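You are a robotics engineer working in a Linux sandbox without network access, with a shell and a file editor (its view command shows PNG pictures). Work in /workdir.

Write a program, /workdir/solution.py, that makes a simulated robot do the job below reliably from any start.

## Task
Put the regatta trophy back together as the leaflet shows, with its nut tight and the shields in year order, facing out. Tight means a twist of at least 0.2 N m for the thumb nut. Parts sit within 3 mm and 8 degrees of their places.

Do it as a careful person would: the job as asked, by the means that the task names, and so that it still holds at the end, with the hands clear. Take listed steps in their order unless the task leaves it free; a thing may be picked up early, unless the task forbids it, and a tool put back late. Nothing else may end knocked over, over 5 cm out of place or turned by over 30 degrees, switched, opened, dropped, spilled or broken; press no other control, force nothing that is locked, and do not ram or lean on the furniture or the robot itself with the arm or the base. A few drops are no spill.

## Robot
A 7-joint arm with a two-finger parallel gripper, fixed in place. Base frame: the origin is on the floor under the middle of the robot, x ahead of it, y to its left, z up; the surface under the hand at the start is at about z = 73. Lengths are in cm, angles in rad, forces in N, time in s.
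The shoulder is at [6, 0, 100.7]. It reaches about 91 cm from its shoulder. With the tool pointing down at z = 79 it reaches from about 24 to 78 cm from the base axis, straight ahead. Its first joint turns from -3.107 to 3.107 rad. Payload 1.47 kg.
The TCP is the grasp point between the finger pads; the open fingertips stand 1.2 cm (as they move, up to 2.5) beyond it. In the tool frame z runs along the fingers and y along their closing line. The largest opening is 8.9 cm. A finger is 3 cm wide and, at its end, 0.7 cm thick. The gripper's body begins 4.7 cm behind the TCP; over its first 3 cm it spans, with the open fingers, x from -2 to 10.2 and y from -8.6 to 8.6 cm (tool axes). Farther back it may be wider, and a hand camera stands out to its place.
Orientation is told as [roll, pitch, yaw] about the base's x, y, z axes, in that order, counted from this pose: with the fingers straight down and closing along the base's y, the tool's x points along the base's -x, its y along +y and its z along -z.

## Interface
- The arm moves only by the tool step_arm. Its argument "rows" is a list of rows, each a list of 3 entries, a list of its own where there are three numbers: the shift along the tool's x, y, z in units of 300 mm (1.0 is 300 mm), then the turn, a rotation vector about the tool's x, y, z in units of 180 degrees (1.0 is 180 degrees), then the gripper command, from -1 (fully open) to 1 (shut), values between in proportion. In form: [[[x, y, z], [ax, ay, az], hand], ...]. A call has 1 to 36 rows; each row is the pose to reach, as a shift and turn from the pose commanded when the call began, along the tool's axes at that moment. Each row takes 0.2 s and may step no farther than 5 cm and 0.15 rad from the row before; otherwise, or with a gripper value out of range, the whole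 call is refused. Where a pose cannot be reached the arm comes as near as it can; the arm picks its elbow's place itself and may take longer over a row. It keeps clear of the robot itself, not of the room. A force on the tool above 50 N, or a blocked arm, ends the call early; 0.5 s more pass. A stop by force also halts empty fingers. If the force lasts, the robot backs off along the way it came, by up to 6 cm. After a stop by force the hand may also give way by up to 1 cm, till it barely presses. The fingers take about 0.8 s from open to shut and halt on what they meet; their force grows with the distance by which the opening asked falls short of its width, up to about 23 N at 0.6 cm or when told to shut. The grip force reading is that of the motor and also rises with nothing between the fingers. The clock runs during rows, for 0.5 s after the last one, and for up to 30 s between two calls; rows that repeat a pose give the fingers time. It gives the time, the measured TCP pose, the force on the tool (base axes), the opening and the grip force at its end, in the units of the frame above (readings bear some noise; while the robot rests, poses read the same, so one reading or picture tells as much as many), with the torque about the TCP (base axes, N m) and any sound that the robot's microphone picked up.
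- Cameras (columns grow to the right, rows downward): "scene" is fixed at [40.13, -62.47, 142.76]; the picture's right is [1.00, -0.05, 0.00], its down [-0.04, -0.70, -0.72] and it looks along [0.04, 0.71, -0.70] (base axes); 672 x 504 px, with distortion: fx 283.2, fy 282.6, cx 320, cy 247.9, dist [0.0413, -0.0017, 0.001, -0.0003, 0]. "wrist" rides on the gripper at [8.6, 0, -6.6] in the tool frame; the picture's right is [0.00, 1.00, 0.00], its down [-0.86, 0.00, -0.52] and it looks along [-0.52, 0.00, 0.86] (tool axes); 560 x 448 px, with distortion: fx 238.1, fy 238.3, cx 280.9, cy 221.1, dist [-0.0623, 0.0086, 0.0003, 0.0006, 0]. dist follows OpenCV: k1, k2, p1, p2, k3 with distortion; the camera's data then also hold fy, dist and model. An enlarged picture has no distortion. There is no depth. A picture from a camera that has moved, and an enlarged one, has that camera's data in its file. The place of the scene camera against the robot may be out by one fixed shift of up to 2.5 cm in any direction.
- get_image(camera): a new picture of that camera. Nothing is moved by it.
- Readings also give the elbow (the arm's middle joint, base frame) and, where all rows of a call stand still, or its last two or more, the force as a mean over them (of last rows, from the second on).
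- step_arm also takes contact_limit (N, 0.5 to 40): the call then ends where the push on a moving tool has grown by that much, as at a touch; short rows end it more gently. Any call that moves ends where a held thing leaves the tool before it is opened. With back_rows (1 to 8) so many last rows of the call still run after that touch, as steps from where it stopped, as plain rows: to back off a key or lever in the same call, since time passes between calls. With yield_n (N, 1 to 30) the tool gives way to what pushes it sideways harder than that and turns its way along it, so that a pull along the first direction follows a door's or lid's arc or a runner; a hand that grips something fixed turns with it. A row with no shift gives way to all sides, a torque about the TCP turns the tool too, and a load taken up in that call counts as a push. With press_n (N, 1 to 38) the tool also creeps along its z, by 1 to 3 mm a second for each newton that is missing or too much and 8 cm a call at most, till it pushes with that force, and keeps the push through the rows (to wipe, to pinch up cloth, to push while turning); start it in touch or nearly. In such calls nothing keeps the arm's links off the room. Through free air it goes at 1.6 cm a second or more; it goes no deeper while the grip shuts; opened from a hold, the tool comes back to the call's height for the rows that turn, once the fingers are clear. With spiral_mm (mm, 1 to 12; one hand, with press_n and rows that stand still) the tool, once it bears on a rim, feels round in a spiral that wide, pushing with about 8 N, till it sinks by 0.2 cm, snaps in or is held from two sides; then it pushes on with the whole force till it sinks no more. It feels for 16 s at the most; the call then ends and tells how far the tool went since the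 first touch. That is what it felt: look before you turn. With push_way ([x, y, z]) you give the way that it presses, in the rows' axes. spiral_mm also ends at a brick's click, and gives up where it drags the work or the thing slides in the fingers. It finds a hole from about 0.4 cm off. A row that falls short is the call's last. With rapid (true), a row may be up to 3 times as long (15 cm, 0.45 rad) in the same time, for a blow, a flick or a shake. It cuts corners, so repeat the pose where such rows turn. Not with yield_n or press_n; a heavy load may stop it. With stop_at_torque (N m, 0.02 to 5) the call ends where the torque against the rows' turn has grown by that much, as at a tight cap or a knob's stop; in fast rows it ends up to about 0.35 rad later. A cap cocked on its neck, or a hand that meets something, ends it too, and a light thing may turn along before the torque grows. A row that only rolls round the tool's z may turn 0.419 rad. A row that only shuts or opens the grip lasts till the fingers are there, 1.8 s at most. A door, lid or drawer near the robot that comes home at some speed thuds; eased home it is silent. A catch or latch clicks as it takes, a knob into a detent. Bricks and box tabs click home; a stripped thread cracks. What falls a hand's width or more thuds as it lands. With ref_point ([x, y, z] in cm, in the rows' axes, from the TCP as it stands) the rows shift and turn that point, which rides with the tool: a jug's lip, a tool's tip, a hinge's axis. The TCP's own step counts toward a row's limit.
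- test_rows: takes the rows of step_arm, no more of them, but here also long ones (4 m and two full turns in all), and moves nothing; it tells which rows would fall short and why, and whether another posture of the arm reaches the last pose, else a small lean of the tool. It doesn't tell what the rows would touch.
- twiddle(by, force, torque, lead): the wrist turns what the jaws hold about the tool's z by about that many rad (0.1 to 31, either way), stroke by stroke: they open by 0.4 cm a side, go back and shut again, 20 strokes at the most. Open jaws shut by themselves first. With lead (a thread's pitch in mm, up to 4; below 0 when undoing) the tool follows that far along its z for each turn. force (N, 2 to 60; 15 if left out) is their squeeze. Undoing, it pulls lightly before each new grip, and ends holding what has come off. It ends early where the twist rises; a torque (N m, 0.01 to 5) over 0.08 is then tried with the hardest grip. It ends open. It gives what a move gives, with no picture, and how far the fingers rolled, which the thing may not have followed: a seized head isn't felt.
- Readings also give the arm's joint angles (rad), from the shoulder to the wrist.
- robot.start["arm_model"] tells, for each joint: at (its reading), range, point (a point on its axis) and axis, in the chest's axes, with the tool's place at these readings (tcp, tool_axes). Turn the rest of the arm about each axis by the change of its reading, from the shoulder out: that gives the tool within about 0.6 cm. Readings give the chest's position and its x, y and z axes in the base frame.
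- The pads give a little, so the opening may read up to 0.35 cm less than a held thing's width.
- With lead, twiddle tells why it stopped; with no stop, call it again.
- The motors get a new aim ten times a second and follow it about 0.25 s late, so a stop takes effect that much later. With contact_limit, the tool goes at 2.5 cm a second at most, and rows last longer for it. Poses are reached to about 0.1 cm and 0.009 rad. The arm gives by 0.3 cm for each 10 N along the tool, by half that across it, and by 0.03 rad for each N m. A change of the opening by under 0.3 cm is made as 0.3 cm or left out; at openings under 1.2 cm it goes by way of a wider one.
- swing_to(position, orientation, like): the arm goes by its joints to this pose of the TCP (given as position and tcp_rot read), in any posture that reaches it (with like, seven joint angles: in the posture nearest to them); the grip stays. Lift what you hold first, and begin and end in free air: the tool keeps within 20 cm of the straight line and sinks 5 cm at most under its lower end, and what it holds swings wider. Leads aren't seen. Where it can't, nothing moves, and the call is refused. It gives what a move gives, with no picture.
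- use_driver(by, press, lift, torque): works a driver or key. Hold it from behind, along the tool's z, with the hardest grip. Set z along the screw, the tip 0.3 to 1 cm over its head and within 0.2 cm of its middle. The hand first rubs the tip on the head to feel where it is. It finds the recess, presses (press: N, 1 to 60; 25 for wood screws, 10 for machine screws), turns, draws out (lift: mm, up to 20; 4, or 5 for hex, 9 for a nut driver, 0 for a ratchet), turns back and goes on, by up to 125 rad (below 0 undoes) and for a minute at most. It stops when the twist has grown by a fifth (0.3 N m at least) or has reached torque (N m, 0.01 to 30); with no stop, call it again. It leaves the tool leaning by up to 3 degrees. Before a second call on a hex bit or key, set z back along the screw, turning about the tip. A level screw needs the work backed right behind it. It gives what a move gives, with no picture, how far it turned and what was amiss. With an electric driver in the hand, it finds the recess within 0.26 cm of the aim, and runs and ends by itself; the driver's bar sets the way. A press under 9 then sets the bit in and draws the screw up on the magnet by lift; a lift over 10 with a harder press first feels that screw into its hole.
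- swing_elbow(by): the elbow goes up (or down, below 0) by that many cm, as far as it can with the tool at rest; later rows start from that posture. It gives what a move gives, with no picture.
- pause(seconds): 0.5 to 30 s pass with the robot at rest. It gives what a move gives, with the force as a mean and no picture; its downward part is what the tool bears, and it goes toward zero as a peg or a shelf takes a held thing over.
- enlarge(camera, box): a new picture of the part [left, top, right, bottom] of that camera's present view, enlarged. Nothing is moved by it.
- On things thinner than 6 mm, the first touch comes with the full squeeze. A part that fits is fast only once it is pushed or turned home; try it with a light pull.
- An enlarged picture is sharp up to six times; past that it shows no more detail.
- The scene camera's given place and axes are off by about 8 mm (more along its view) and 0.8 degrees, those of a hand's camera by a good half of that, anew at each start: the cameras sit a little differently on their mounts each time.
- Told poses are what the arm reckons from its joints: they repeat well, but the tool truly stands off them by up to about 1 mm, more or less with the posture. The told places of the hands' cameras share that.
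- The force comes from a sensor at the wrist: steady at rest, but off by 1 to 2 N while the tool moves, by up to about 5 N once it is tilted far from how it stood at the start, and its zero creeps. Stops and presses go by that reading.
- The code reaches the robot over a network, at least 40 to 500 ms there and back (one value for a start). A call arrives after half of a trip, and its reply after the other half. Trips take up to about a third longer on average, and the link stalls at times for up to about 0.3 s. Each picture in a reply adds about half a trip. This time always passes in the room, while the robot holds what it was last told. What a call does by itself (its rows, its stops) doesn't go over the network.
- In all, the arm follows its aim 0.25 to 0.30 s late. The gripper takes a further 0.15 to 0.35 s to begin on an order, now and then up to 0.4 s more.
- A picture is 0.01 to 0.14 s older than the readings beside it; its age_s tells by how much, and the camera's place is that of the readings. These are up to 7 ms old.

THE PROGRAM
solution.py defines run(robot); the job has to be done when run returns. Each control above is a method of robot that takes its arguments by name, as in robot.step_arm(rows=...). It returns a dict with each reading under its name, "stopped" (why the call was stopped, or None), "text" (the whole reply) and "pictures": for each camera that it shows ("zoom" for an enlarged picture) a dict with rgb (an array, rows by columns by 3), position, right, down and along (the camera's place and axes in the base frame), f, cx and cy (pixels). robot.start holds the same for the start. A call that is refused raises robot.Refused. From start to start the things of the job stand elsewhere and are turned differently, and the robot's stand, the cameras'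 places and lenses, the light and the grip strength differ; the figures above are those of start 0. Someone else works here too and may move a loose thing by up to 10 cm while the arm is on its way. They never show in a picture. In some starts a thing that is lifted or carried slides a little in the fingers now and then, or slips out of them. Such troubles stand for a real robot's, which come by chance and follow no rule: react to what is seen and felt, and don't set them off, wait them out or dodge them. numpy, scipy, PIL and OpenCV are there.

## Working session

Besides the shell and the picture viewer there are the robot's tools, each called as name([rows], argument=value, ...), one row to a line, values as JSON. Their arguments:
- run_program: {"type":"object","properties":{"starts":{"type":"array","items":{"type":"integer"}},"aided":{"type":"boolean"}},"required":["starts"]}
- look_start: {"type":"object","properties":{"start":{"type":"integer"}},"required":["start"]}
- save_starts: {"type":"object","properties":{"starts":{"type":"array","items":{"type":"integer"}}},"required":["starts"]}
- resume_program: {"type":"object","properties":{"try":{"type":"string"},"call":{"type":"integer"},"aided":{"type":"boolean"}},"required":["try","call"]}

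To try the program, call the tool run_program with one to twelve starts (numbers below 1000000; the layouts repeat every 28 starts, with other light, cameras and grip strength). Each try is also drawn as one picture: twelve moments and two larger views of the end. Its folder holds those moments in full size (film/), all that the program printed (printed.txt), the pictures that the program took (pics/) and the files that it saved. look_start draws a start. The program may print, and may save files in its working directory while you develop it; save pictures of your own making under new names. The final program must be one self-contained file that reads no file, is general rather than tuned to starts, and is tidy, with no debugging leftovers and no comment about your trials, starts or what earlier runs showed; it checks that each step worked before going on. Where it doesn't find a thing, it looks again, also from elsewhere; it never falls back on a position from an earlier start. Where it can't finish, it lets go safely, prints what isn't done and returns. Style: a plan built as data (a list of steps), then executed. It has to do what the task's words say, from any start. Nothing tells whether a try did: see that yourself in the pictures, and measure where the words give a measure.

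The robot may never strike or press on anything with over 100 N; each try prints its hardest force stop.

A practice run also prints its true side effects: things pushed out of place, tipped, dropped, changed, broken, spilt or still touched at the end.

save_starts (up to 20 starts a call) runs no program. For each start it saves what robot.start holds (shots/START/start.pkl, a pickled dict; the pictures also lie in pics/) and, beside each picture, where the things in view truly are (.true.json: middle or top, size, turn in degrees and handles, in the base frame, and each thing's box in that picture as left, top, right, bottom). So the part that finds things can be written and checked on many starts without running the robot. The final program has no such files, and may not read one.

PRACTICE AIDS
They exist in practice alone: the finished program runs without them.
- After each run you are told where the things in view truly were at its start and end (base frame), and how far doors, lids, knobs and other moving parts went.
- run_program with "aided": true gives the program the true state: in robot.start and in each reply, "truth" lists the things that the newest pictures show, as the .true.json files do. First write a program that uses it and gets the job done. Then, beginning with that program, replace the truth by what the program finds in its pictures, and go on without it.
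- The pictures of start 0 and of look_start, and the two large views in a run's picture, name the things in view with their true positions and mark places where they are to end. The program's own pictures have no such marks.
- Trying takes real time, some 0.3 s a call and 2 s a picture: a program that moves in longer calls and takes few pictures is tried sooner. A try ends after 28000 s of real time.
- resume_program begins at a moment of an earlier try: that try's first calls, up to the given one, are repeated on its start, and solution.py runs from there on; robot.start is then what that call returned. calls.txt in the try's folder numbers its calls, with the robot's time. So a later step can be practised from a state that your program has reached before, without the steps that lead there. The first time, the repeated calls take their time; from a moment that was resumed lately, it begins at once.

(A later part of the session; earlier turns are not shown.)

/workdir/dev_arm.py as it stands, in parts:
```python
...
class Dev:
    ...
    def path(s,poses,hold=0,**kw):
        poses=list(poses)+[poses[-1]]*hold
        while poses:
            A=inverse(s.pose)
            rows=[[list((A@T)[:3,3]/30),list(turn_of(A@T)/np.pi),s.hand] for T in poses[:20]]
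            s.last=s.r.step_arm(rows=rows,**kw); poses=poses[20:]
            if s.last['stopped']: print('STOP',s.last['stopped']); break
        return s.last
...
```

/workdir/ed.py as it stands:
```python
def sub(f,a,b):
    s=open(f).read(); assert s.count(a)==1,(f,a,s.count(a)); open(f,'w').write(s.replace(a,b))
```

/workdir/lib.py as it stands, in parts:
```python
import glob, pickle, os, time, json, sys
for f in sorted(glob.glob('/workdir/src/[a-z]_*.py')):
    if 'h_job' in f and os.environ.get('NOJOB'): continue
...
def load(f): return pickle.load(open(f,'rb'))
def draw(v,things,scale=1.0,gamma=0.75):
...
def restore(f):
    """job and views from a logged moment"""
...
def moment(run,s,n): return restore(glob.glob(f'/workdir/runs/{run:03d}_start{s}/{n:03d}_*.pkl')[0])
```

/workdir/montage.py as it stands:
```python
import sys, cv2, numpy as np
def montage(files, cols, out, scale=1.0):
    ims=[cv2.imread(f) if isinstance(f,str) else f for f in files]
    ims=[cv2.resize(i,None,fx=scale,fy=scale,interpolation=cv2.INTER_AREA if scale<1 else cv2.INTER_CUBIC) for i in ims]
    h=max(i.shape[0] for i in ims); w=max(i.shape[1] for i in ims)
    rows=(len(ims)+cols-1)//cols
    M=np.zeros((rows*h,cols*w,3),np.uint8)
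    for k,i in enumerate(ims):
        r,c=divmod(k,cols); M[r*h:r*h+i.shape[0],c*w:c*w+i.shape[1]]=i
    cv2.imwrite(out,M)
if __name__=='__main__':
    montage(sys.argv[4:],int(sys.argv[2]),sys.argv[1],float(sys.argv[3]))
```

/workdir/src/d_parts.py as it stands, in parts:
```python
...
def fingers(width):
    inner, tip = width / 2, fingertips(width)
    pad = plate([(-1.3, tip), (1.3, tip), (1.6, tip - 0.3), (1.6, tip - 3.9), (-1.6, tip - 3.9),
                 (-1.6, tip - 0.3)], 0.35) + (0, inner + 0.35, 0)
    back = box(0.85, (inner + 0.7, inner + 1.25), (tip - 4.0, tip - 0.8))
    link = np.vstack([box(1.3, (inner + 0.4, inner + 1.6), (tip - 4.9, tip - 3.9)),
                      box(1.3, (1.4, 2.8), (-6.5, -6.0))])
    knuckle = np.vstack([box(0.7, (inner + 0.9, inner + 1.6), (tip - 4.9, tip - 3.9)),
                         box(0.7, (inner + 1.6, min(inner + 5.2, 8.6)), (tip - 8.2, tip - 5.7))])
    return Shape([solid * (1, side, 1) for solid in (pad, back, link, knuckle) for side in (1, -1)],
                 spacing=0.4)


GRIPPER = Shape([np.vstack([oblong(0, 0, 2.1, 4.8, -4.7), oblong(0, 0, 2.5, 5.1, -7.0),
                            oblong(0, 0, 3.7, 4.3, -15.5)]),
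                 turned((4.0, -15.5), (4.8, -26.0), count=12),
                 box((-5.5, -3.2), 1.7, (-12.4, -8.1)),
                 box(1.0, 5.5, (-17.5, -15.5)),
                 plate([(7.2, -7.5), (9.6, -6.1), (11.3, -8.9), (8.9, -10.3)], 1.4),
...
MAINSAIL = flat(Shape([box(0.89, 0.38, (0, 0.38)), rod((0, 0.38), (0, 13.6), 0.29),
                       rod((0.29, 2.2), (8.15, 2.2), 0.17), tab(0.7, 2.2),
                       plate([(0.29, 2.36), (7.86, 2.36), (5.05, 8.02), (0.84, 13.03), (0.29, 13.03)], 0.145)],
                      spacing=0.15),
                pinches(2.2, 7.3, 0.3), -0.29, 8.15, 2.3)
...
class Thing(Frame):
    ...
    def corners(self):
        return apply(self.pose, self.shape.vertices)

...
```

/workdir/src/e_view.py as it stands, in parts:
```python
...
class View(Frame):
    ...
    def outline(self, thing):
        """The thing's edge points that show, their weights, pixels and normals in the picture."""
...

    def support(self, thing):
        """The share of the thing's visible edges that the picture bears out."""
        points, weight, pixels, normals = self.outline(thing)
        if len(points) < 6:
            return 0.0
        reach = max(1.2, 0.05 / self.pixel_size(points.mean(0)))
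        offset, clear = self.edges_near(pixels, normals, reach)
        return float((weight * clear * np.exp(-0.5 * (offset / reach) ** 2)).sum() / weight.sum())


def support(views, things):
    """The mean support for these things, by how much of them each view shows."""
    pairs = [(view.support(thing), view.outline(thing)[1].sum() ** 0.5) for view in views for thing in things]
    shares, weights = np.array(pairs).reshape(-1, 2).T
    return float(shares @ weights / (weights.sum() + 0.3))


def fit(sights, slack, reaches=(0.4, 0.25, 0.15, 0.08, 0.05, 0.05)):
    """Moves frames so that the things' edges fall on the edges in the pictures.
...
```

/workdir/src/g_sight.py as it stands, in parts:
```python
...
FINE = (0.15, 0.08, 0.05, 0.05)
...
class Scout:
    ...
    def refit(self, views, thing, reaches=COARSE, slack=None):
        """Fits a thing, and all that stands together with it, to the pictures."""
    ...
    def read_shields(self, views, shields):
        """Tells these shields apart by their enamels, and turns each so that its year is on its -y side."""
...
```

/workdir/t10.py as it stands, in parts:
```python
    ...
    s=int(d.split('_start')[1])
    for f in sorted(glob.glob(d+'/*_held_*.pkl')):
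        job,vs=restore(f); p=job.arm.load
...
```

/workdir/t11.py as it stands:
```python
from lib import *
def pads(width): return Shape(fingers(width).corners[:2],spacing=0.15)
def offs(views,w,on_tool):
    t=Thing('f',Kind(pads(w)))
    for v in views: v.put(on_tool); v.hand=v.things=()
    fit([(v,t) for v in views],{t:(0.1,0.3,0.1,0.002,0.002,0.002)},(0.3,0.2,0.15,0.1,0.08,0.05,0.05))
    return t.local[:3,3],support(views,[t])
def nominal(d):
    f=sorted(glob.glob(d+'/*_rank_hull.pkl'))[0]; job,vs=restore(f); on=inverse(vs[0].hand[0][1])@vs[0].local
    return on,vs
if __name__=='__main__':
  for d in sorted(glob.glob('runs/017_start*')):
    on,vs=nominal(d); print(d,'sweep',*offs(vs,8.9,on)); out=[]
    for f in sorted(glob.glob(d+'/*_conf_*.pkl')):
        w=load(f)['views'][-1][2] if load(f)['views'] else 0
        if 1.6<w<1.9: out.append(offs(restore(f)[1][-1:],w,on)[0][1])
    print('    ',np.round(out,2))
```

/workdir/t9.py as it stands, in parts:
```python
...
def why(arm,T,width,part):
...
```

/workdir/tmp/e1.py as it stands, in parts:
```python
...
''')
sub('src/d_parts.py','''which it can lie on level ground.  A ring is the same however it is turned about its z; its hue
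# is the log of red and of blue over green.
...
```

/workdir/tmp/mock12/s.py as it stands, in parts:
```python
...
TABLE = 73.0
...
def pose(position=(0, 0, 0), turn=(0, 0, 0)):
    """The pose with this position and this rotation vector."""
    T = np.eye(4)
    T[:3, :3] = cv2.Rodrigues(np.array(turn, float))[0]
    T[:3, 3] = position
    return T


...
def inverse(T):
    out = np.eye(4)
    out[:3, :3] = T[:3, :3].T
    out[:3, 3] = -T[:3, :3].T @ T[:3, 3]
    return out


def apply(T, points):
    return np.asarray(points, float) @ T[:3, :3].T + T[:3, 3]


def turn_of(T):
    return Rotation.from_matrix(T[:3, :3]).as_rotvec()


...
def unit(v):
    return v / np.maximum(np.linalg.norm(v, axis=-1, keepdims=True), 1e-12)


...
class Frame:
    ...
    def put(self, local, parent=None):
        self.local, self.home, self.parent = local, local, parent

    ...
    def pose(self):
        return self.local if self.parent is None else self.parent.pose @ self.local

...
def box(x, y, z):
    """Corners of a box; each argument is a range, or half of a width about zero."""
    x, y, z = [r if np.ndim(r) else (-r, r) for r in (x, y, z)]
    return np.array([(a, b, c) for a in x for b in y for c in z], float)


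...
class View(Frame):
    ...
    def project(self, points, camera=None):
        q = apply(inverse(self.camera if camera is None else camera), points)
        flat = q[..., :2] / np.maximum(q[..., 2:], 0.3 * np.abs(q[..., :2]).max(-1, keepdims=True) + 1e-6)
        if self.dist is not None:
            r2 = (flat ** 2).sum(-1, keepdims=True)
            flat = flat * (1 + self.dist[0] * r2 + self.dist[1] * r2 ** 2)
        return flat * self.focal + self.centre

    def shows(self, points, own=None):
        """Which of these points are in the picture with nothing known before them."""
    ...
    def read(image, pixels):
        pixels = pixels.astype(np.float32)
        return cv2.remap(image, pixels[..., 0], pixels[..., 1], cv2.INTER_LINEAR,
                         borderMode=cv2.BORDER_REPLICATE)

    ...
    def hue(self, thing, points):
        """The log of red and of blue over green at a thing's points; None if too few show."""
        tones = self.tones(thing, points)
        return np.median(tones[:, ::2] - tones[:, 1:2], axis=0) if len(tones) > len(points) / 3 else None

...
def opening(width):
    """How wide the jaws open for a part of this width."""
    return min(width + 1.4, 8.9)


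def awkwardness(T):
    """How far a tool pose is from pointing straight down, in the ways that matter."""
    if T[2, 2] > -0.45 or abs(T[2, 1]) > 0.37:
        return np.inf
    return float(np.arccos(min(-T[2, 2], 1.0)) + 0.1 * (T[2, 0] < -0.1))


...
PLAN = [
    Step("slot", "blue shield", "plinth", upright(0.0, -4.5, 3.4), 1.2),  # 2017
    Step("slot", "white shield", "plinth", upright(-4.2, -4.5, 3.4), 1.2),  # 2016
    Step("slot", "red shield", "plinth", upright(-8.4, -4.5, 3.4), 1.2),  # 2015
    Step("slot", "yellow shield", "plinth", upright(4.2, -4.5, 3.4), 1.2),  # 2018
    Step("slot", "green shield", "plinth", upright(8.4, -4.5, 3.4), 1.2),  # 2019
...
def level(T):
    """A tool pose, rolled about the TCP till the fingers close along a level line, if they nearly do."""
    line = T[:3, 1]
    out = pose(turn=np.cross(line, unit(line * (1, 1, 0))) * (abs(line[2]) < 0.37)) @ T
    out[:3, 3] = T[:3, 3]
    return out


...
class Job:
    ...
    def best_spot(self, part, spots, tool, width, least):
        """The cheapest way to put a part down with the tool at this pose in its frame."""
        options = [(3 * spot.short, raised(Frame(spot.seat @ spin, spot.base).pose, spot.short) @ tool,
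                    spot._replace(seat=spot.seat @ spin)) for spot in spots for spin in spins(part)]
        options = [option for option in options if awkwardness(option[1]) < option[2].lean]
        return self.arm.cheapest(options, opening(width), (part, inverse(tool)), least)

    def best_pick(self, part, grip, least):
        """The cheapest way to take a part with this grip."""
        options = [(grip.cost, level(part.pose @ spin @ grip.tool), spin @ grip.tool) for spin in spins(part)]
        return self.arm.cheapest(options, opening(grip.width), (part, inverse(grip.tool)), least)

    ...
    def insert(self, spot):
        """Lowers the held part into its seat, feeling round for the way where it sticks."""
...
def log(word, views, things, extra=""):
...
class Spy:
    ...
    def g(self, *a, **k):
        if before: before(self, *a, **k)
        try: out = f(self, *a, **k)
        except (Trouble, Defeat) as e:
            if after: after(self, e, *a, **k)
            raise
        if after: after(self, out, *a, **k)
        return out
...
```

```bash
cd /workdir && grep -i -h "slid\|tilt" runs/014_start{0,9,14}/printed.txt | head -20 | cut -c1-200; python - <<'EOF'
import sys; sys.path.insert(0,'/workdir')
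from ed import sub
sub('src/e_view.py','''    def support(self, thing):
        """The share of the thing's visible edges that the picture bears out."""
        points, weight, pixels, normals = self.outline(thing)
        if len(points) < 6:
            return 0.0
''','''    def support(self, thing, across=False):
        """The share of the thing's visible edges that the picture bears out; or of those that run across it."""
        points, weight, pixels, normals = self.outline(thing)
        if len(points) < 6:
            return 0.0
        if across:
            weight = weight * normals[:, 1] ** 4
''')
sub('src/e_view.py',"""** 2)).sum() / weight.sum())""","""** 2)).sum() / (weight.sum() + 0.1))""")
sub('src/d_parts.py',"back = box(0.85, (inner + 0.7, inner + 1.25), (tip - 4.0, tip - 0.8))","back = box(0.85, (inner + 0.7, inner + 1.35), (tip - 4.0, tip - 1.0))")
EOF
cat > t12.py <<'EOF'
from t11 import *
HELD=(0.06,0.02,0.06,0.005,0.008,0.008)
for s in map(int,sys.argv[1:]):
    d=f'runs/017_start{s}'; on,vs=nominal(d); ys=[]
    for f in sorted(glob.glob(d+'/*_conf_*.pkl'))[:12]:
        w=load(f)['views'][-1][2] if load(f)['views'] else 0
        if 1.6<w<1.9: ys.append(offs(restore(f)[1][-1:],w,on)[0][1])
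    on=pose((0,-np.median(ys),0))@on; prev=None
    for f in sorted(glob.glob(d+'/*_held_*.pkl')):
        job,vs=restore(f); p=job.arm.load; v=vs[0]; hold=job.hold; hand=job.arm.hand
        if p.kind.round or p.name=='hull': continue
        hand.put(v.local@inverse(on)); v.hand=[(v.hand[0][0],hand.pose)]
        n=int(os.path.basename(f)[:3]); g=glob.glob(d+f'/{n-1:03d}_conf_{p.name.split()[0]}.pkl')
        if g:
            j2,v2=restore(g[0]); D=inverse(v2[-1].local@inverse(on))@j2.things[p.name].pose@inverse(p.local); home=pose((D[0,3],0,D[2,3]),(0,turn_of(D)[1],0))
        elif v.focal[0]<450 and 'shield' in p.name: continue
        down=-hand.pose[2,:3]*(1,0,1); row=[]
        for sl in np.arange(0,1.3,0.15):
            hold.put(pose(sl*down)@home,hand); fit([(v,p)],{hold:HELD},FINE[1:]); row.append(v.support(p,True))
            if sl==0: d0=inverse(hold.home)@hold.local; s0=v.support(p)
        rot=[]
        for t in (-0.2,-0.1,-0.05,0.05,0.1,0.2):
          for sl in (0,0.3,0.6):
            hold.put(pose(sl*down,(0,t,0))@home,hand); fit([(v,p)],{hold:HELD},FINE[1:]); rot.append(v.support(p,True))
        print(s,os.path.basename(f)[:-4].ljust(18),int(v.focal[0]),'lean',round(np.degrees(np.arcsin(hand.pose[2,0]))),f'{s0:.2f}',(np.array(row)*100).astype(int),'rot',int(max(rot)*100),d0[:3,3].round(2),np.degrees(turn_of(d0)).round(1))
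EOF
python t12.py 9 10 > tmp/x1.txt & python t12.py 0 4 > tmp/x2.txt; wait; cat tmp/x1.txt tmp/x2.txt
```

```text
   now {'centre': [40.6, 12.1, 76.0], 'yaw': -37.0, 'tilt': 0, 'foot_top_z': [73.8, 78.2]}
   now {'centre': [34.1, 31.0, 73.2], 'yaw': -115.0, 'tilt': 90, 'foot_top_z': [73.0, 73.4]}
   now {'centre': [26.9, 21.8, 76.0], 'yaw': -35.0, 'tilt': 0, 'foot_top_z': [73.8, 78.2]}
  SLIDE? 0.25 [ 0.066 -0.016 -0.028] [0.207 0.189 0.313]
   now {'centre': [19.4, 42.1, 73.8], 'yaw': -80.0, 'tilt': 0, 'foot_top_z': [73.0, 74.6]}
   now {'centre': [25.3, 24.1, 76.0], 'yaw': -40.0, 'tilt': 0, 'foot_top_z': [73.8, 78.2]}
   now {'centre': [22.1, 73.3, 73.8], 'yaw': -94.0, 'tilt': 0, 'foot_top_z': [73.0, 74.6]}
   now {'centre': [43.7, 45.2, 73.8], 'yaw': 162.0, 'tilt': 0, 'foot_top_z': [73.0, 74.6]}
   now {'centre': [43.7, 45.2, 73.8], 'yaw': 162.0, 'tilt': 0, 'foot_top_z': [73.0, 74.6]}
9 016_held_blue      919 lean 35 0.89 [88 91 78 80 76 69 73 38 37] rot 90 [-0.07  0.05  0.06] [-0.1  0.1 -1.1]
9 020_held_blue      539 lean 35 0.84 [86 86 72 65 57 43 54 41 45] rot 87 [ 0.01  0.04 -0.01] [-0.1 -0.1 -0.8]
9 024_held_white     782 lean 0 0.82 [93 51 53 46 41 45 61 56 69] rot 82 [-0.04  0.    0.03] [ 0.2 -0.   0.4]
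9 028_held_white     500 lean 11 0.71 [32 62 70 81 71 50 38 37 33] rot 70 [0.03 0.01 0.02] [ 0.1  0.1 -0.2]
9 032_held_white     487 lean 10 0.73 [37 35 42 46 58 69 78 47 35] rot 70 [0.   0.02 0.02] [ 0.1  0.1 -0.4]
9 036_held_white     781 lean 1 0.80 [65 51 49 38 43 69 74 63 42] rot 75 [-0.02  0.   -0.04] [ 0.1 -0.4 -0.3]
9 044_held_red       782 lean 1 0.81 [82 50 44 39 39 44 60 66 66] rot 76 [-0.04 -0.    0.03] [ 0.  -0.2 -0. ]
9 052_held_yellow    776 lean 1 0.85 [81 43 38 46 44 65 57 74 53] rot 78 [-0.05  0.02  0.01] [ 0.2 -0.6 -0.6]
9 060_held_green     765 lean 0 0.84 [92 49 39 38 35 41 62 68 52] rot 85 [-0.05  0.01  0.02] [ 0.1 -0.6 -0.1]
9 134_held_rudder    870 lean 1 0.84 [73 57 41 51 45 46 45 42 42] rot 74 [-0.04 -0.    0.04] [ 0.   0.1 -0.4]
9 136_held_rudder    298 lean 2 0.80 [76 66 29 43 34 33 28 41 33] rot 73 [ 0.01 -0.    0.01] [-0.  -0.1  0. ]
9 138_held_rudder    456 lean 1 0.78 [73 43 43 48 42 48 51 49 54] rot 65 [-0.01  0.    0.02] [ 0.1 -0.   0.1]
9 142_held_mainsail  333 lean 0 0.71 [34 30 29 24 29 36 43 43 40] rot 52 [-0.03 -0.01  0.01] [-0.  -0.1 -0.1]
9 144_held_mainsail  244 lean -1 0.79 [45 44 44 42 49 54 52 48 46] rot 56 [-0.03 -0.01  0.01] [-0.  -0.2 -0.2]
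9 146_held_mainsail  306 lean -1 0.80 [28 33 39 38 35 42 45 43 43] rot 54 [-0.01 -0.01  0.01] [-0.1 -0.1 -0.2]
9 150_held_jib       466 lean 0 0.78 [89 45 51 54 29 32 32 20 29] rot 58 [-0.    0.02  0.  ] [ 0.1 -0.2 -0.3]
9 152_held_jib       364 lean 0 0.72 [67 75 82 47 33 41 24 28 32] rot 60 [0.03 0.02 0.01] [ 0.2  0.2 -0.3]
9 154_held_jib       302 lean -2 0.74 [60 74 79 40 43 25 17 21 25] rot 50 [ 0.01  0.02 -0.01] [ 0.2  0.1 -0.2]
10 016_held_blue      867 lean 36 0.54 [30 41 43 43 42 42 41 36 37] rot 86 [-0.   -0.02 -0.  ] [-0.2 -0.1  0.5]
10 024_held_white     767 lean 0 0.87 [80 44 21 19 22 48 63 66 46] rot 68 [-0.02 -0.02 -0.01] [-0.1 -0.3  0.3]
10 032_held_red       756 lean 0 0.78 [34 20 24 26 42 54 59 51 32] rot 68 [-0.03 -0.01 -0.02] [0.  0.  0.1]
10 040_held_yellow    755 lean 0 0.85 [83 53 25 22 22 24 60 69 64] rot 78 [-0.03 -0.02  0.01] [-0.   0.3  0.4]
10 048_held_green     755 lean -1 0.84 [70 76 49 20 20 20 20 59 66] rot 79 [-0.03 -0.02  0.02] [-0.2  0.3  0.5]
10 104_held_rudder    778 lean 24 0.85 [79 86 80 75 46 44 43 20 22] rot 75 [ 0.04 -0.    0.  ] [0.  0.1 0.6]
10 106_held_rudder    541 lean 25 0.83 [76 73 73 56 55 36 22 22 17] rot 65 [0.   0.01 0.02] [ 0.1  0.  -0.4]
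10 108_held_rudder    470 lean 27 0.80 [61 65 63 57 50 36 36 19 15] rot 57 [-0.01  0.01  0.02] [ 0.1  0.  -0.3]
10 112_held_mainsail  315 lean 15 0.72 [29 19 43 34 30 32 36 22 17] rot 45 [ 0.02  0.04 -0.02] [-0.  -0.   0.3]
10 114_held_mainsail  284 lean 17 0.68 [34 24 29 38 22 36 39 25 38] rot 45 [ 0.02  0.03 -0.02] [-0.1 -0.   0.1]
10 116_held_mainsail  274 lean 15 0.66 [37 26 37 33 27 31 35 19 20] rot 47 [ 0.01  0.01 -0.03] [-0.1 -0.   0. ]
10 120_held_jib       694 lean 45 0.81 [70 70 71 70 39 22 26 26 31] rot 94 [-0.01 -0.   -0.  ] [-0.  -0.   0.1]
10 122_held_jib       555 lean 49 0.78 [83 78 76 48 23 25 17 18 15] rot 90 [-0.   -0.01 -0.  ] [ 0.  -0.1  0.2]
10 124_held_jib       397 lean 50 0.78 [83 79 71  8 11 12 20 31 32] rot 87 [-0.01 -0.   -0.  ] [ 0.  -0.   0.2]
0 015_held_blue      903 lean 35 0.91 [92 87 73 73 73 70 63 39 31] rot 96 [-0.01 -0.04  0.  ] [0. 0. 1.]
0 019_held_blue      497 lean 35 0.86 [92 90 65 64 64 58 54 46 19] rot 96 [-0.01 -0.04  0.02] [0.1 0.1 0.7]
0 023_held_white     741 lean 0 0.86 [87 59 32 21 22 24 53 56 56] rot 74 [-0.01 -0.01 -0.  ] [-0.1 -0.1  0.3]
0 031_held_red       742 lean 1 0.86 [87 48 22 22 21 48 61 61 40] rot 85 [-0.04 -0.02  0.01] [-0.3 -0.7  0.6]
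0 039_held_yellow    742 lean 1 0.81 [78 43 18 30 23 56 67 59 40] rot 84 [-0.03 -0.   -0.02] [-0.5 -0.3 -0.3]
0 047_held_green     747 lean 1 0.85 [88 49 29 21 23 20 64 64 51] rot 70 [-0.02 -0.02  0.01] [-0.3  0.   0.5]
0 103_held_rudder    687 lean 0 0.89 [80 51 20 18 17 18 20 17 20] rot 67 [-0.08 -0.01  0.08] [-0.3  0.2  0.5]
0 105_held_rudder    432 lean 2 0.87 [73 44 30 20 19 17 15 18 17] rot 76 [-0.02 -0.01  0.04] [-0.1 -0.   0.5]
0 107_held_rudder    420 lean 1 0.85 [74 48 18 24 15 20 24 20 15] rot 67 [-0.02 -0.01  0.04] [-0.1  0.   0.5]
0 111_held_mainsail  285 lean -2 0.76 [37 39 43 50 64 51 36 34 32] rot 58 [ 0.03 -0.02 -0.  ] [0.  0.2 0.1]
0 113_held_mainsail  211 lean -11 0.76 [29 42 40 50 61 38 30 38 51] rot 59 [ 0.02 -0.01  0.  ] [ 0.2  0.1 -0.1]
0 115_held_mainsail  251 lean 2 0.77 [41 36 34 53 60 47 40 39 39] rot 55 [ 0.03 -0.01  0.  ] [-0.1  0.2 -0.1]
0 119_held_jib       744 lean 0 0.90 [55 91 90 77 41 42 34 41 41] rot 89 [ 0.04 -0.    0.02] [-0.1  0.2  0.3]
0 121_held_jib       309 lean 0 0.78 [30 78 71 66 54 25 26 30 32] rot 47 [ 0.01 -0.    0.  ] [-0.   0.1  0. ]
0 123_held_jib       390 lean -1 0.83 [42 86 72 75 47 47 27 15 12] rot 50 [0.01 0.   0.01] [-0.2 -0.1 -0. ]
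4 017_held_blue      909 lean 36 0.90 [93 80 79 66 69 72 66 63 49] rot 95 [-0.   -0.02 -0.03] [-0.1  0.2  0.4]
4 021_held_blue      535 lean 35 0.87 [97 88 70 70 68 64 29 25 20] rot 87 [-0.01 -0.01  0.01] [ 0.  -0.1  0.2]
4 025_held_white     764 lean 0 0.90 [87 26 26 18 17 31 49 65 64] rot 63 [-0.05  0.    0.02] [-0.1 -0.2 -0. ]
4 033_held_red       757 lean 1 0.89 [85 39 29 19 18 49 48 65 54] rot 73 [-0.05  0.   -0.  ] [-0.2 -0.6 -0.3]
4 041_held_yellow    757 lean 0 0.88 [87 59 35 24 19 14 47 51 57] rot 82 [-0.    0.01  0.03] [-0.   0.2 -0.1]
4 049_held_green     758 lean 1 0.89 [92 32 29 15 14 32 47 66 66] rot 72 [-0.06  0.    0.03] [-0.1 -0.6 -0.2]
4 106_held_rudder    697 lean -2 0.81 [62 27 19 14 15 20 17 17 35] rot 71 [-0.06 -0.    0.06] [ 0.2 -0.1 -0. ]
4 108_held_rudder    433 lean 1 0.82 [68 67 13 16 12 13 13 11  8] rot 60 [-0.01 -0.01  0.03] [ 0.   0.1 -0. ]
4 110_held_rudder    438 lean 0 0.79 [66 63 14 12 13 15 14 10 11] rot 66 [-0.02 -0.    0.03] [ 0.   0.1 -0.1]
4 114_held_mainsail  296 lean 0 0.71 [27 28 35 30 42 48 22 33 31] rot 41 [ 0.02 -0.    0.02] [ 0.1 -0.1  0. ]
4 116_held_mainsail  238 lean 1 0.61 [35 24 28 18 37 48 30 34 34] rot 38 [ 0.   -0.    0.03] [-0.1 -0.   0.2]
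4 118_held_mainsail  265 lean 0 0.77 [34 27 40 29 45 53 32 32 36] rot 43 [ 0.03 -0.01  0.03] [-0.2  0.   0.1]
4 124_held_jib       734 lean 0 0.94 [92 33 35 29 24 29 31 32 19] rot 97 [-0.04  0.01  0.01] [-0.1 -0.2 -0.3]
4 126_held_jib       296 lean 0 0.89 [81 42 34 31 29 35 35 32 15] rot 67 [-0.   -0.01 -0.  ] [-0.  -0.1 -0.1]
4 128_held_jib       403 lean 0 0.94 [92 15 15 14  6  5  4 19  4] rot 59 [-0.01 -0.   -0.01] [-0.1 -0.1  0. ]grep: runs/014_start0/printed.txt: No such file or directory
```

```bash
cd /workdir && python - <<'EOF'
from lib import *
ims=[]
def crop(v,p,size=(620,500)):
    px=v.project(p.corners); lo,hi=np.clip([px.min(0)-12,px.max(0)+12],0,v.size).astype(int); k=min(size[0]/(hi-lo)[0],size[1]/(hi-lo)[1])
    im=draw(v,[p],k); return im[int(lo[1]*k):int(hi[1]*k),int(lo[0]*k):int(hi[0]*k)]
for s,n in ((9,157),(9,155)):
    job,vs=moment(17,s,n)
    for v in vs: ims.append(crop(v,job.things['mainsail']))
job,vs=moment(17,4,120)
for v in vs[:2]: ims.append(crop(v,job.things['mainsail']))
montage(ims,3,'tmp/v.png')
print([x for x in vs[0].truth if 'sail' in x['name'] or 'rudder' in x['name']])
print(MAINSAIL.shape.vertices.min(0),MAINSAIL.shape.vertices.max(0))
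EOF
```

```text
[{'name': 'mainsail', 'centre': [44.9, 44.6, 91.8], 'size': [9.0, 0.8, 15.9], 'yaw': 44.0, 'tilt': 2, 'foot_top_z': [83.7, 99.9]}, {'name': 'jib sail', 'centre': [63.7, 25.3, 81.3], 'size': [5.9, 0.8, 12.2], 'yaw': -29.0, 'tilt': 0, 'foot_top_z': [75.2, 87.4]}, {'name': 'rudder', 'centre': [48.8, 48.3, 85.0], 'size': [4.7, 1.0, 5.6], 'yaw': 43.0, 'tilt': 0, 'foot_top_z': [82.2, 87.8]}]
[-0.89 -0.38 -2.2 ] [ 8.15  0.38 13.6 ]
```

View /workdir/tmp/v.png

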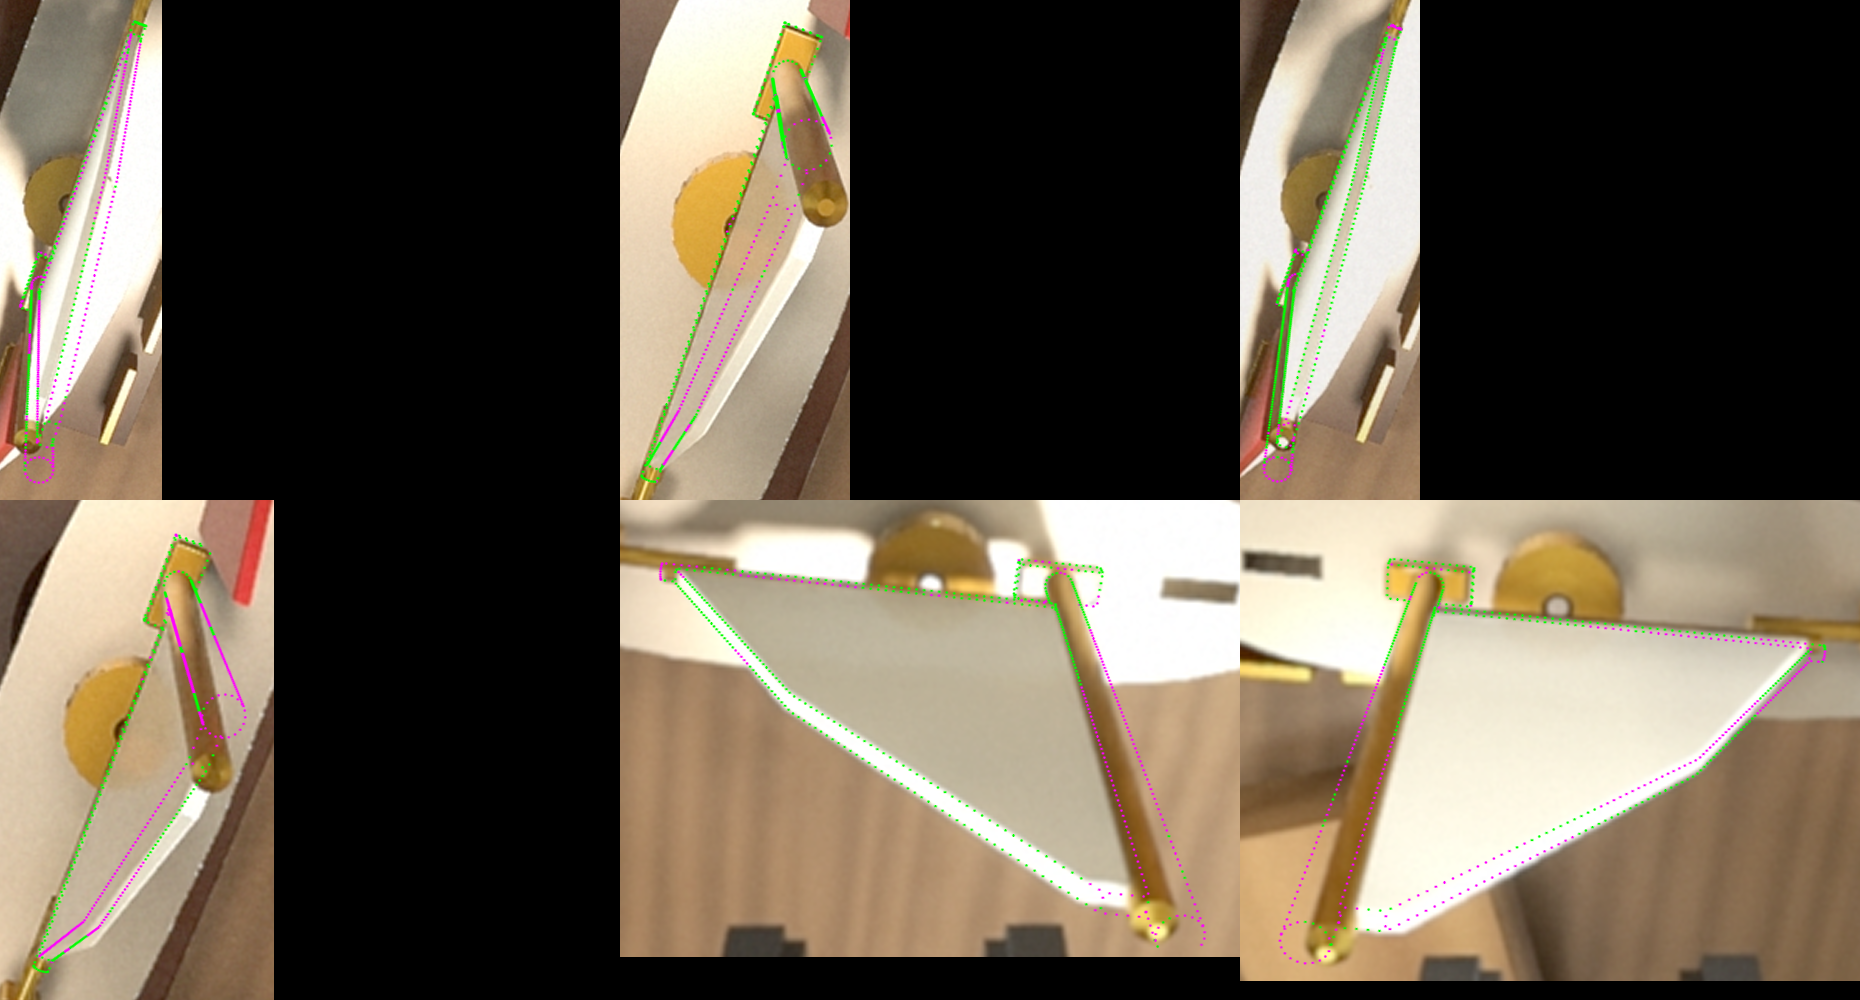

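```bash
cd /workdir && python - <<'EOF'
from t9 import *
job,vs=moment(17,13,18); p=job.things['blue shield']; job.scout.refit(vs,p); job.scout.read_shields(vs,[p]); print(p.pose, p.corners[:,2].min())
print([ (g.cost,round(g.width,2)) for g in p.kind.grips if g.cost])
for i,g in enumerate(p.kind.grips):
    T=level(p.pose@g.tool)
    if g.cost<1 or awkwardness(T)==np.inf: continue
    print(i,'lean',round(np.degrees(np.arcsin(T[2,0]))),why(job.arm,T,opening(g.width),p),'floor',(apply(T,fingers(opening(g.width)).vertices)[:,2].min()-TABLE).round(2),(apply(T,GRIPPER.vertices)[:,2].min()-TABLE).round(2), job.best_pick(p,g,0.2)[0],job.best_pick(p,g,-0.05)[0])
    for k,spots in enumerate(job.spots(PLAN[0])): print('     ',k,len(spots),job.best_spot(p,spots,g.tool,g.width,0.2)[0],job.best_spot(p,spots,g.tool,g.width,-0.05)[0])
print(job.things['strip'].pose[:3,3], job.things['block'].pose[:3,3])
EOF
```

```text
[[ 0.778 -0.002  0.629 47.456]
 [-0.629 -0.002  0.778  5.46 ]
 [ 0.    -1.    -0.003 73.2  ]
 [ 0.     0.     0.     1.   ]] 73.0
[(1.0, 3.4), (1.0, 3.4), (1.0, 3.4), (1.0, 3.4), (1.0, 3.4), (1.0, 3.4), (1.0, 3.4), (1.0, 3.4), (1.0, 3.4), (1.0, 3.4)]
14 lean -35 G:block-2.1 G:rudder-1.8 G:red shield-0.1 F:strip0.0 ease1.26(el1.81 wr1.47 cl-2.1) ease1.35(el1.81 wr1.52 cl0.3) floor 0.24 2.36 inf inf
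      0 3 inf inf
      1 6 2.27985978974636 2.27985978974636
      2 48 0.7303543403497164 0.7303543403497164
15 lean 45 G:block-0.1 G:rudder-0.1 G:red shield-0.0 F:strip-0.2 F:red shield-0.4 ease0.66(el1.66 wr1.41 cl-0.2) ease0.65(el1.67 wr1.48 cl1.5) floor 0.26 4.64 inf inf
      0 3 inf inf
      1 6 1.1092180131848217 1.1092180131848217
      2 48 0.8299846872804124 0.8299846872804124
16 lean 55 G:block-1.6 G:rudder-1.6 G:mainsail-0.0 G:red shield0.1 F:strip-0.6 F:red shield-0.7 ease0.66(el1.45 wr1.62 cl-3.1) ease0.66(el1.47 wr1.68 cl-1.2) floor 0.21 2.8 inf inf
      0 3 inf inf
      1 6 0.7373878777612896 0.7373878777612896
      2 48 1.0073220926028084 1.0073220926028084
17 lean 0 F:strip-0.1 ease0.46(el2.35 wr0.56 cl-0.1) ease0.53(el2.36 wr0.63 cl2.1) floor 0.21 7.2 inf inf
      0 3 inf inf
      1 6 inf inf
      2 48 0.023038543059552444 0.023038543059552444
18 lean 0 F:strip-0.1 ease0.46(el2.35 wr0.56 cl-0.1) ease0.52(el2.36 wr0.62 cl2.1) floor 0.21 7.2 inf inf
      0 3 inf inf
      1 6 inf inf
      2 48 0.022219016143976394 0.022219016143976394
[41.894 17.186 73.008] [57.654 20.746 73.043]
```

```bash
cd /workdir && cat > t13.py <<'EOF'
from lib import *
def meas(v,sh):
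    sight=unit(apply(inverse(sh.pose),v.eye)-sh.shape.middle); side=np.sign(sight[1])
    pts=np.array([(x,0.2*side,z) for x in np.linspace(-1.1,1.1,45) for z in (1.9,2.1,2.3)])
    P=apply(sh.pose,pts)
    if not v.shows(P,sh).all(): return None
    t=np.log(v.read(v.rgb.astype(np.float32),v.project(P)[None])[0]+5.0).reshape(45,3,3)
    g=t[...,:2].mean(2); d=np.abs(g[3:]-g[:-3])
    pl=v.hue(sh,np.array([(x,0.23*side,z) for x in np.linspace(-0.9,0.9,15) for z in (1.1,1.3,1.5)]))
    return f'{abs(sight[1]):.2f}|{g.std():.3f} {np.median(d):.3f} '+('' if pl is None else f'({pl[0]:.1f},{pl[1]:.1f})')
for d in sorted(glob.glob('runs/017_start*')):
    for f in sorted(glob.glob(d+'/*_conf_strip.pkl'))[:2]+sorted(glob.glob(d+'/*_conf_plinth.pkl'))[-1:]+sorted(glob.glob(d+'/*_rank_blue.pkl'))[-1:]:
        job,vs=restore(f)
        if 'rank' in f: job.scout.refit(vs,job.scout.shields[2])
        for v in vs: print(f[9:],' '.join(str(meas(v,sh)).ljust(28) for sh in job.scout.shields))
EOF
python t13.py
```

```text
start0/011_conf_strip.pkl 0.41|0.272 0.296 (0.2,-0.2)  0.46|0.317 0.434 (-0.3,-0.9) 0.47|0.294 0.391 (0.4,-2.0)  0.46|0.291 0.364 (1.1,-0.5)  0.40|0.327 0.365 (0.0,0.3)  
start0/012_conf_strip.pkl 0.44|0.010 0.008 (0.5,-1.3)  0.45|0.011 0.008 (0.5,-1.5)  0.49|0.010 0.007 (0.5,-1.4)  0.47|0.010 0.008 (0.5,-1.4)  0.45|0.012 0.008 (0.5,-1.2) 
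start0/126_conf_plinth.pkl 0.58|0.318 0.466 (1.3,-0.3)  0.62|0.425 0.255 (0.1,-0.1)  0.61|0.458 0.603 (-0.2,0.5)  0.59|0.403 0.475 (0.3,-2.2)  0.57|0.384 0.545 (-0.6,-0.8)
start10/012_conf_strip.pkl 0.41|0.300 0.327 (0.2,-0.2)  0.46|0.335 0.477 (-0.2,-0.8) 0.45|0.322 0.356 (0.4,-1.9)  0.45|0.338 0.456 (1.2,-0.4)  0.40|0.383 0.469 (0.0,0.4)  
start10/013_conf_strip.pkl 0.44|0.024 0.012 (0.6,-1.6)  0.43|0.026 0.009 (0.6,-1.7)  0.48|0.011 0.008 (0.6,-1.6)  0.45|0.018 0.010 (0.6,-1.7)  0.42|0.022 0.012 (0.5,-1.2) 
start10/125_conf_plinth.pkl 0.25|0.187 0.039 (1.6,-0.2)  0.28|0.309 0.180 (0.1,-0.1)  0.28|0.390 0.386 (0.0,0.5)   0.29|0.239 0.162 (0.4,-2.2)  0.29|0.346 0.448 (-0.5,-0.9)
start12/013_conf_strip.pkl 0.25|0.153 0.136 (0.2,-0.2)  0.26|0.150 0.184 (0.2,-0.7)  0.28|0.154 0.123 (0.4,-1.1)  0.27|0.177 0.129 (0.9,-0.4)  0.25|0.189 0.168 (0.3,0.1)  
start12/014_conf_strip.pkl 0.42|0.008 0.008 (0.6,-1.6)  0.46|0.013 0.010 (0.6,-1.7)  0.48|0.014 0.011 (0.6,-1.7)  0.47|0.010 0.008 (0.6,-1.7)  0.44|0.015 0.009 (0.6,-1.4) 
start12/133_conf_plinth.pkl 0.46|0.031 0.016 (0.6,-1.4)  0.50|0.375 0.319 (0.2,-0.1)  0.54|0.370 0.485 (-0.1,0.5)  0.51|0.031 0.012 (0.4,-2.0)  0.44|0.346 0.495 (-0.8,-0.9)
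start13/012_conf_strip.pkl 0.45|0.015 0.012 (0.6,-1.6)  0.48|0.017 0.010 (0.6,-1.6)  0.50|0.024 0.010 (0.6,-1.7)  0.49|0.008 0.008 (0.6,-1.6)  0.45|0.013 0.009 (0.6,-1.4) 
start13/013_conf_strip.pkl 0.41|0.523 0.621 (0.1,0.4)   0.48|0.477 0.610 (1.1,-0.4)  0.47|0.508 0.512 (0.4,-2.0)  0.47|0.429 0.591 (-0.2,-0.8) 0.40|0.611 0.741 (0.2,-0.2) 
start13/019_conf_plinth.pkl None                         None                         None                         None                         None                        
start13/018_rank_blue.pkl None                         None                         0.98|0.605 1.188 (-0.4,0.6)  None                         None                        
start13/018_rank_blue.pkl None                         None                         0.98|0.520 0.921 (-0.3,0.6)  None                         None                        
start4/013_conf_strip.pkl 0.45|0.011 0.007 (0.5,-1.4)  0.48|0.011 0.007 (0.6,-1.7)  0.50|0.009 0.008 (0.6,-1.6)  0.48|0.023 0.008 (0.6,-1.8)  0.44|0.012 0.009 (0.6,-1.7) 
start4/014_conf_strip.pkl 0.45|0.290 0.332 (0.1,0.3)   0.48|0.225 0.278 (1.0,-0.6)  0.50|0.191 0.235 (0.3,-2.1)  0.46|0.264 0.379 (-0.3,-0.9) 0.41|0.182 0.273 (0.1,-0.2) 
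start4/131_conf_plinth.pkl 0.45|0.258 0.331 (1.6,-0.3)  0.48|0.285 0.278 (0.1,-0.2)  0.46|0.395 0.060 (-0.5,0.5)  0.47|0.242 0.224 (0.3,-2.6)  0.46|0.327 0.082 (-0.8,-1.0)
start9/012_conf_strip.pkl 0.26|0.220 0.294 (0.2,-0.2)  0.27|0.212 0.246 (0.1,-0.8)  0.28|0.190 0.135 (0.4,-1.5)  0.29|0.220 0.161 (0.9,-0.7)  0.26|0.211 0.199 (0.2,0.1)  
start9/013_conf_strip.pkl 0.42|0.025 0.025 (0.7,-1.8)  0.48|0.023 0.021 (0.7,-1.9)  0.49|0.058 0.022 (0.7,-1.9)  0.47|0.042 0.026 (0.6,-1.8)  0.44|0.043 0.022 (0.6,-1.7) 
start9/158_conf_plinth.pkl 0.42|0.312 0.092 (1.7,-0.4)  0.44|0.450 0.506 (0.2,-0.3)  0.47|0.450 0.547 (-0.3,0.5)  0.45|0.353 0.339 (0.4,-2.5)  0.44|0.413 0.560 (-0.8,-1.0)
```

```bash
cd /workdir && ls runs/017_start9 | grep -v '^[0-9]'; sed -n '597,610p' runs/017_start9/calls.txt | cut -c1-330; echo; sed -n '409,415p' runs/017_start9/calls.txt | cut -c1-330; echo; sed -n '432,440p' runs/017_start10/calls.txt | cut -c1-330; grep -n -B4 -A2 "no free way" runs/017_start10/printed.txt | head -12 | cut -c1-200
```

```text
calls.txt
film
film.png
front.png
pics
printed.txt
solution.py
597 1251.8 s step_arm
598 1253.3 s step_arm
599 1255.6 s step_arm
600 1259.9 s step_arm
601 1261.2 s step_arm
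602 1265.2 s swing_to
603 1266.5 s step_arm
604 1266.7 s enlarge
605 1269.7 s swing_to
606 1272.5 s swing_to
607 1273.8 s step_arm
608 1274.1 s enlarge
609 1279.4 s swing_to
610 1282.3 s swing_to

409 750.7 s step_arm
410 751.9 s swing_to
411 755.2 s swing_to
412 756.9 s step_arm
413 760.2 s step_arm
414 761.4 s swing_to
415 765.2 s swing_to

432 859.2 s enlarge
433 862.6 s swing_to
434 863.9 s step_arm
435 865.8 s step_arm
436 868.1 s step_arm
437 869.3 s step_arm
438 870.8 s step_arm
439 872.2 s step_arm
440 875.8 s step_arm
111-   inserted [ 0.07 -0.02  0.27] [-1.3, -0.3, 5.7]
112-  069_conf_bell c 259 [0.93, 0.89] [ 0.04 -0.02  0.27] [ 0.2 -0.1  0.4] true-off [ 0.1  0.1 -0.3]
113-column c 259 t 416.4 cpu 58
114-  grip w 2.6 lean 15 cost 0.29 rise 4.5 [ 0.   1.   0.   1.   0.3  1.  -1.3]
115:no free way for the arm; trying again
116-column c 261 t 424.7 cpu 63
117-  grip w 2.6 lean 15 cost 0.29 rise 4.5 [ 0.2  1.   0.   0.9 -0.3  1.1  1.5]
--
235-   inserted [0.36 0.07 1.24] [1.3, -0.4, 5.7]
236-the jib does not go in; trying again
237-jib c 463 t 949.8 cpu 99
238-  spot hull [-6.   0.   2.6] 1.0 short 0.0 lean 50 cost 2.19 rise 9.0 [-0.6  1.1 -0.8  0.5  1.4  2.2 -2.1]
```

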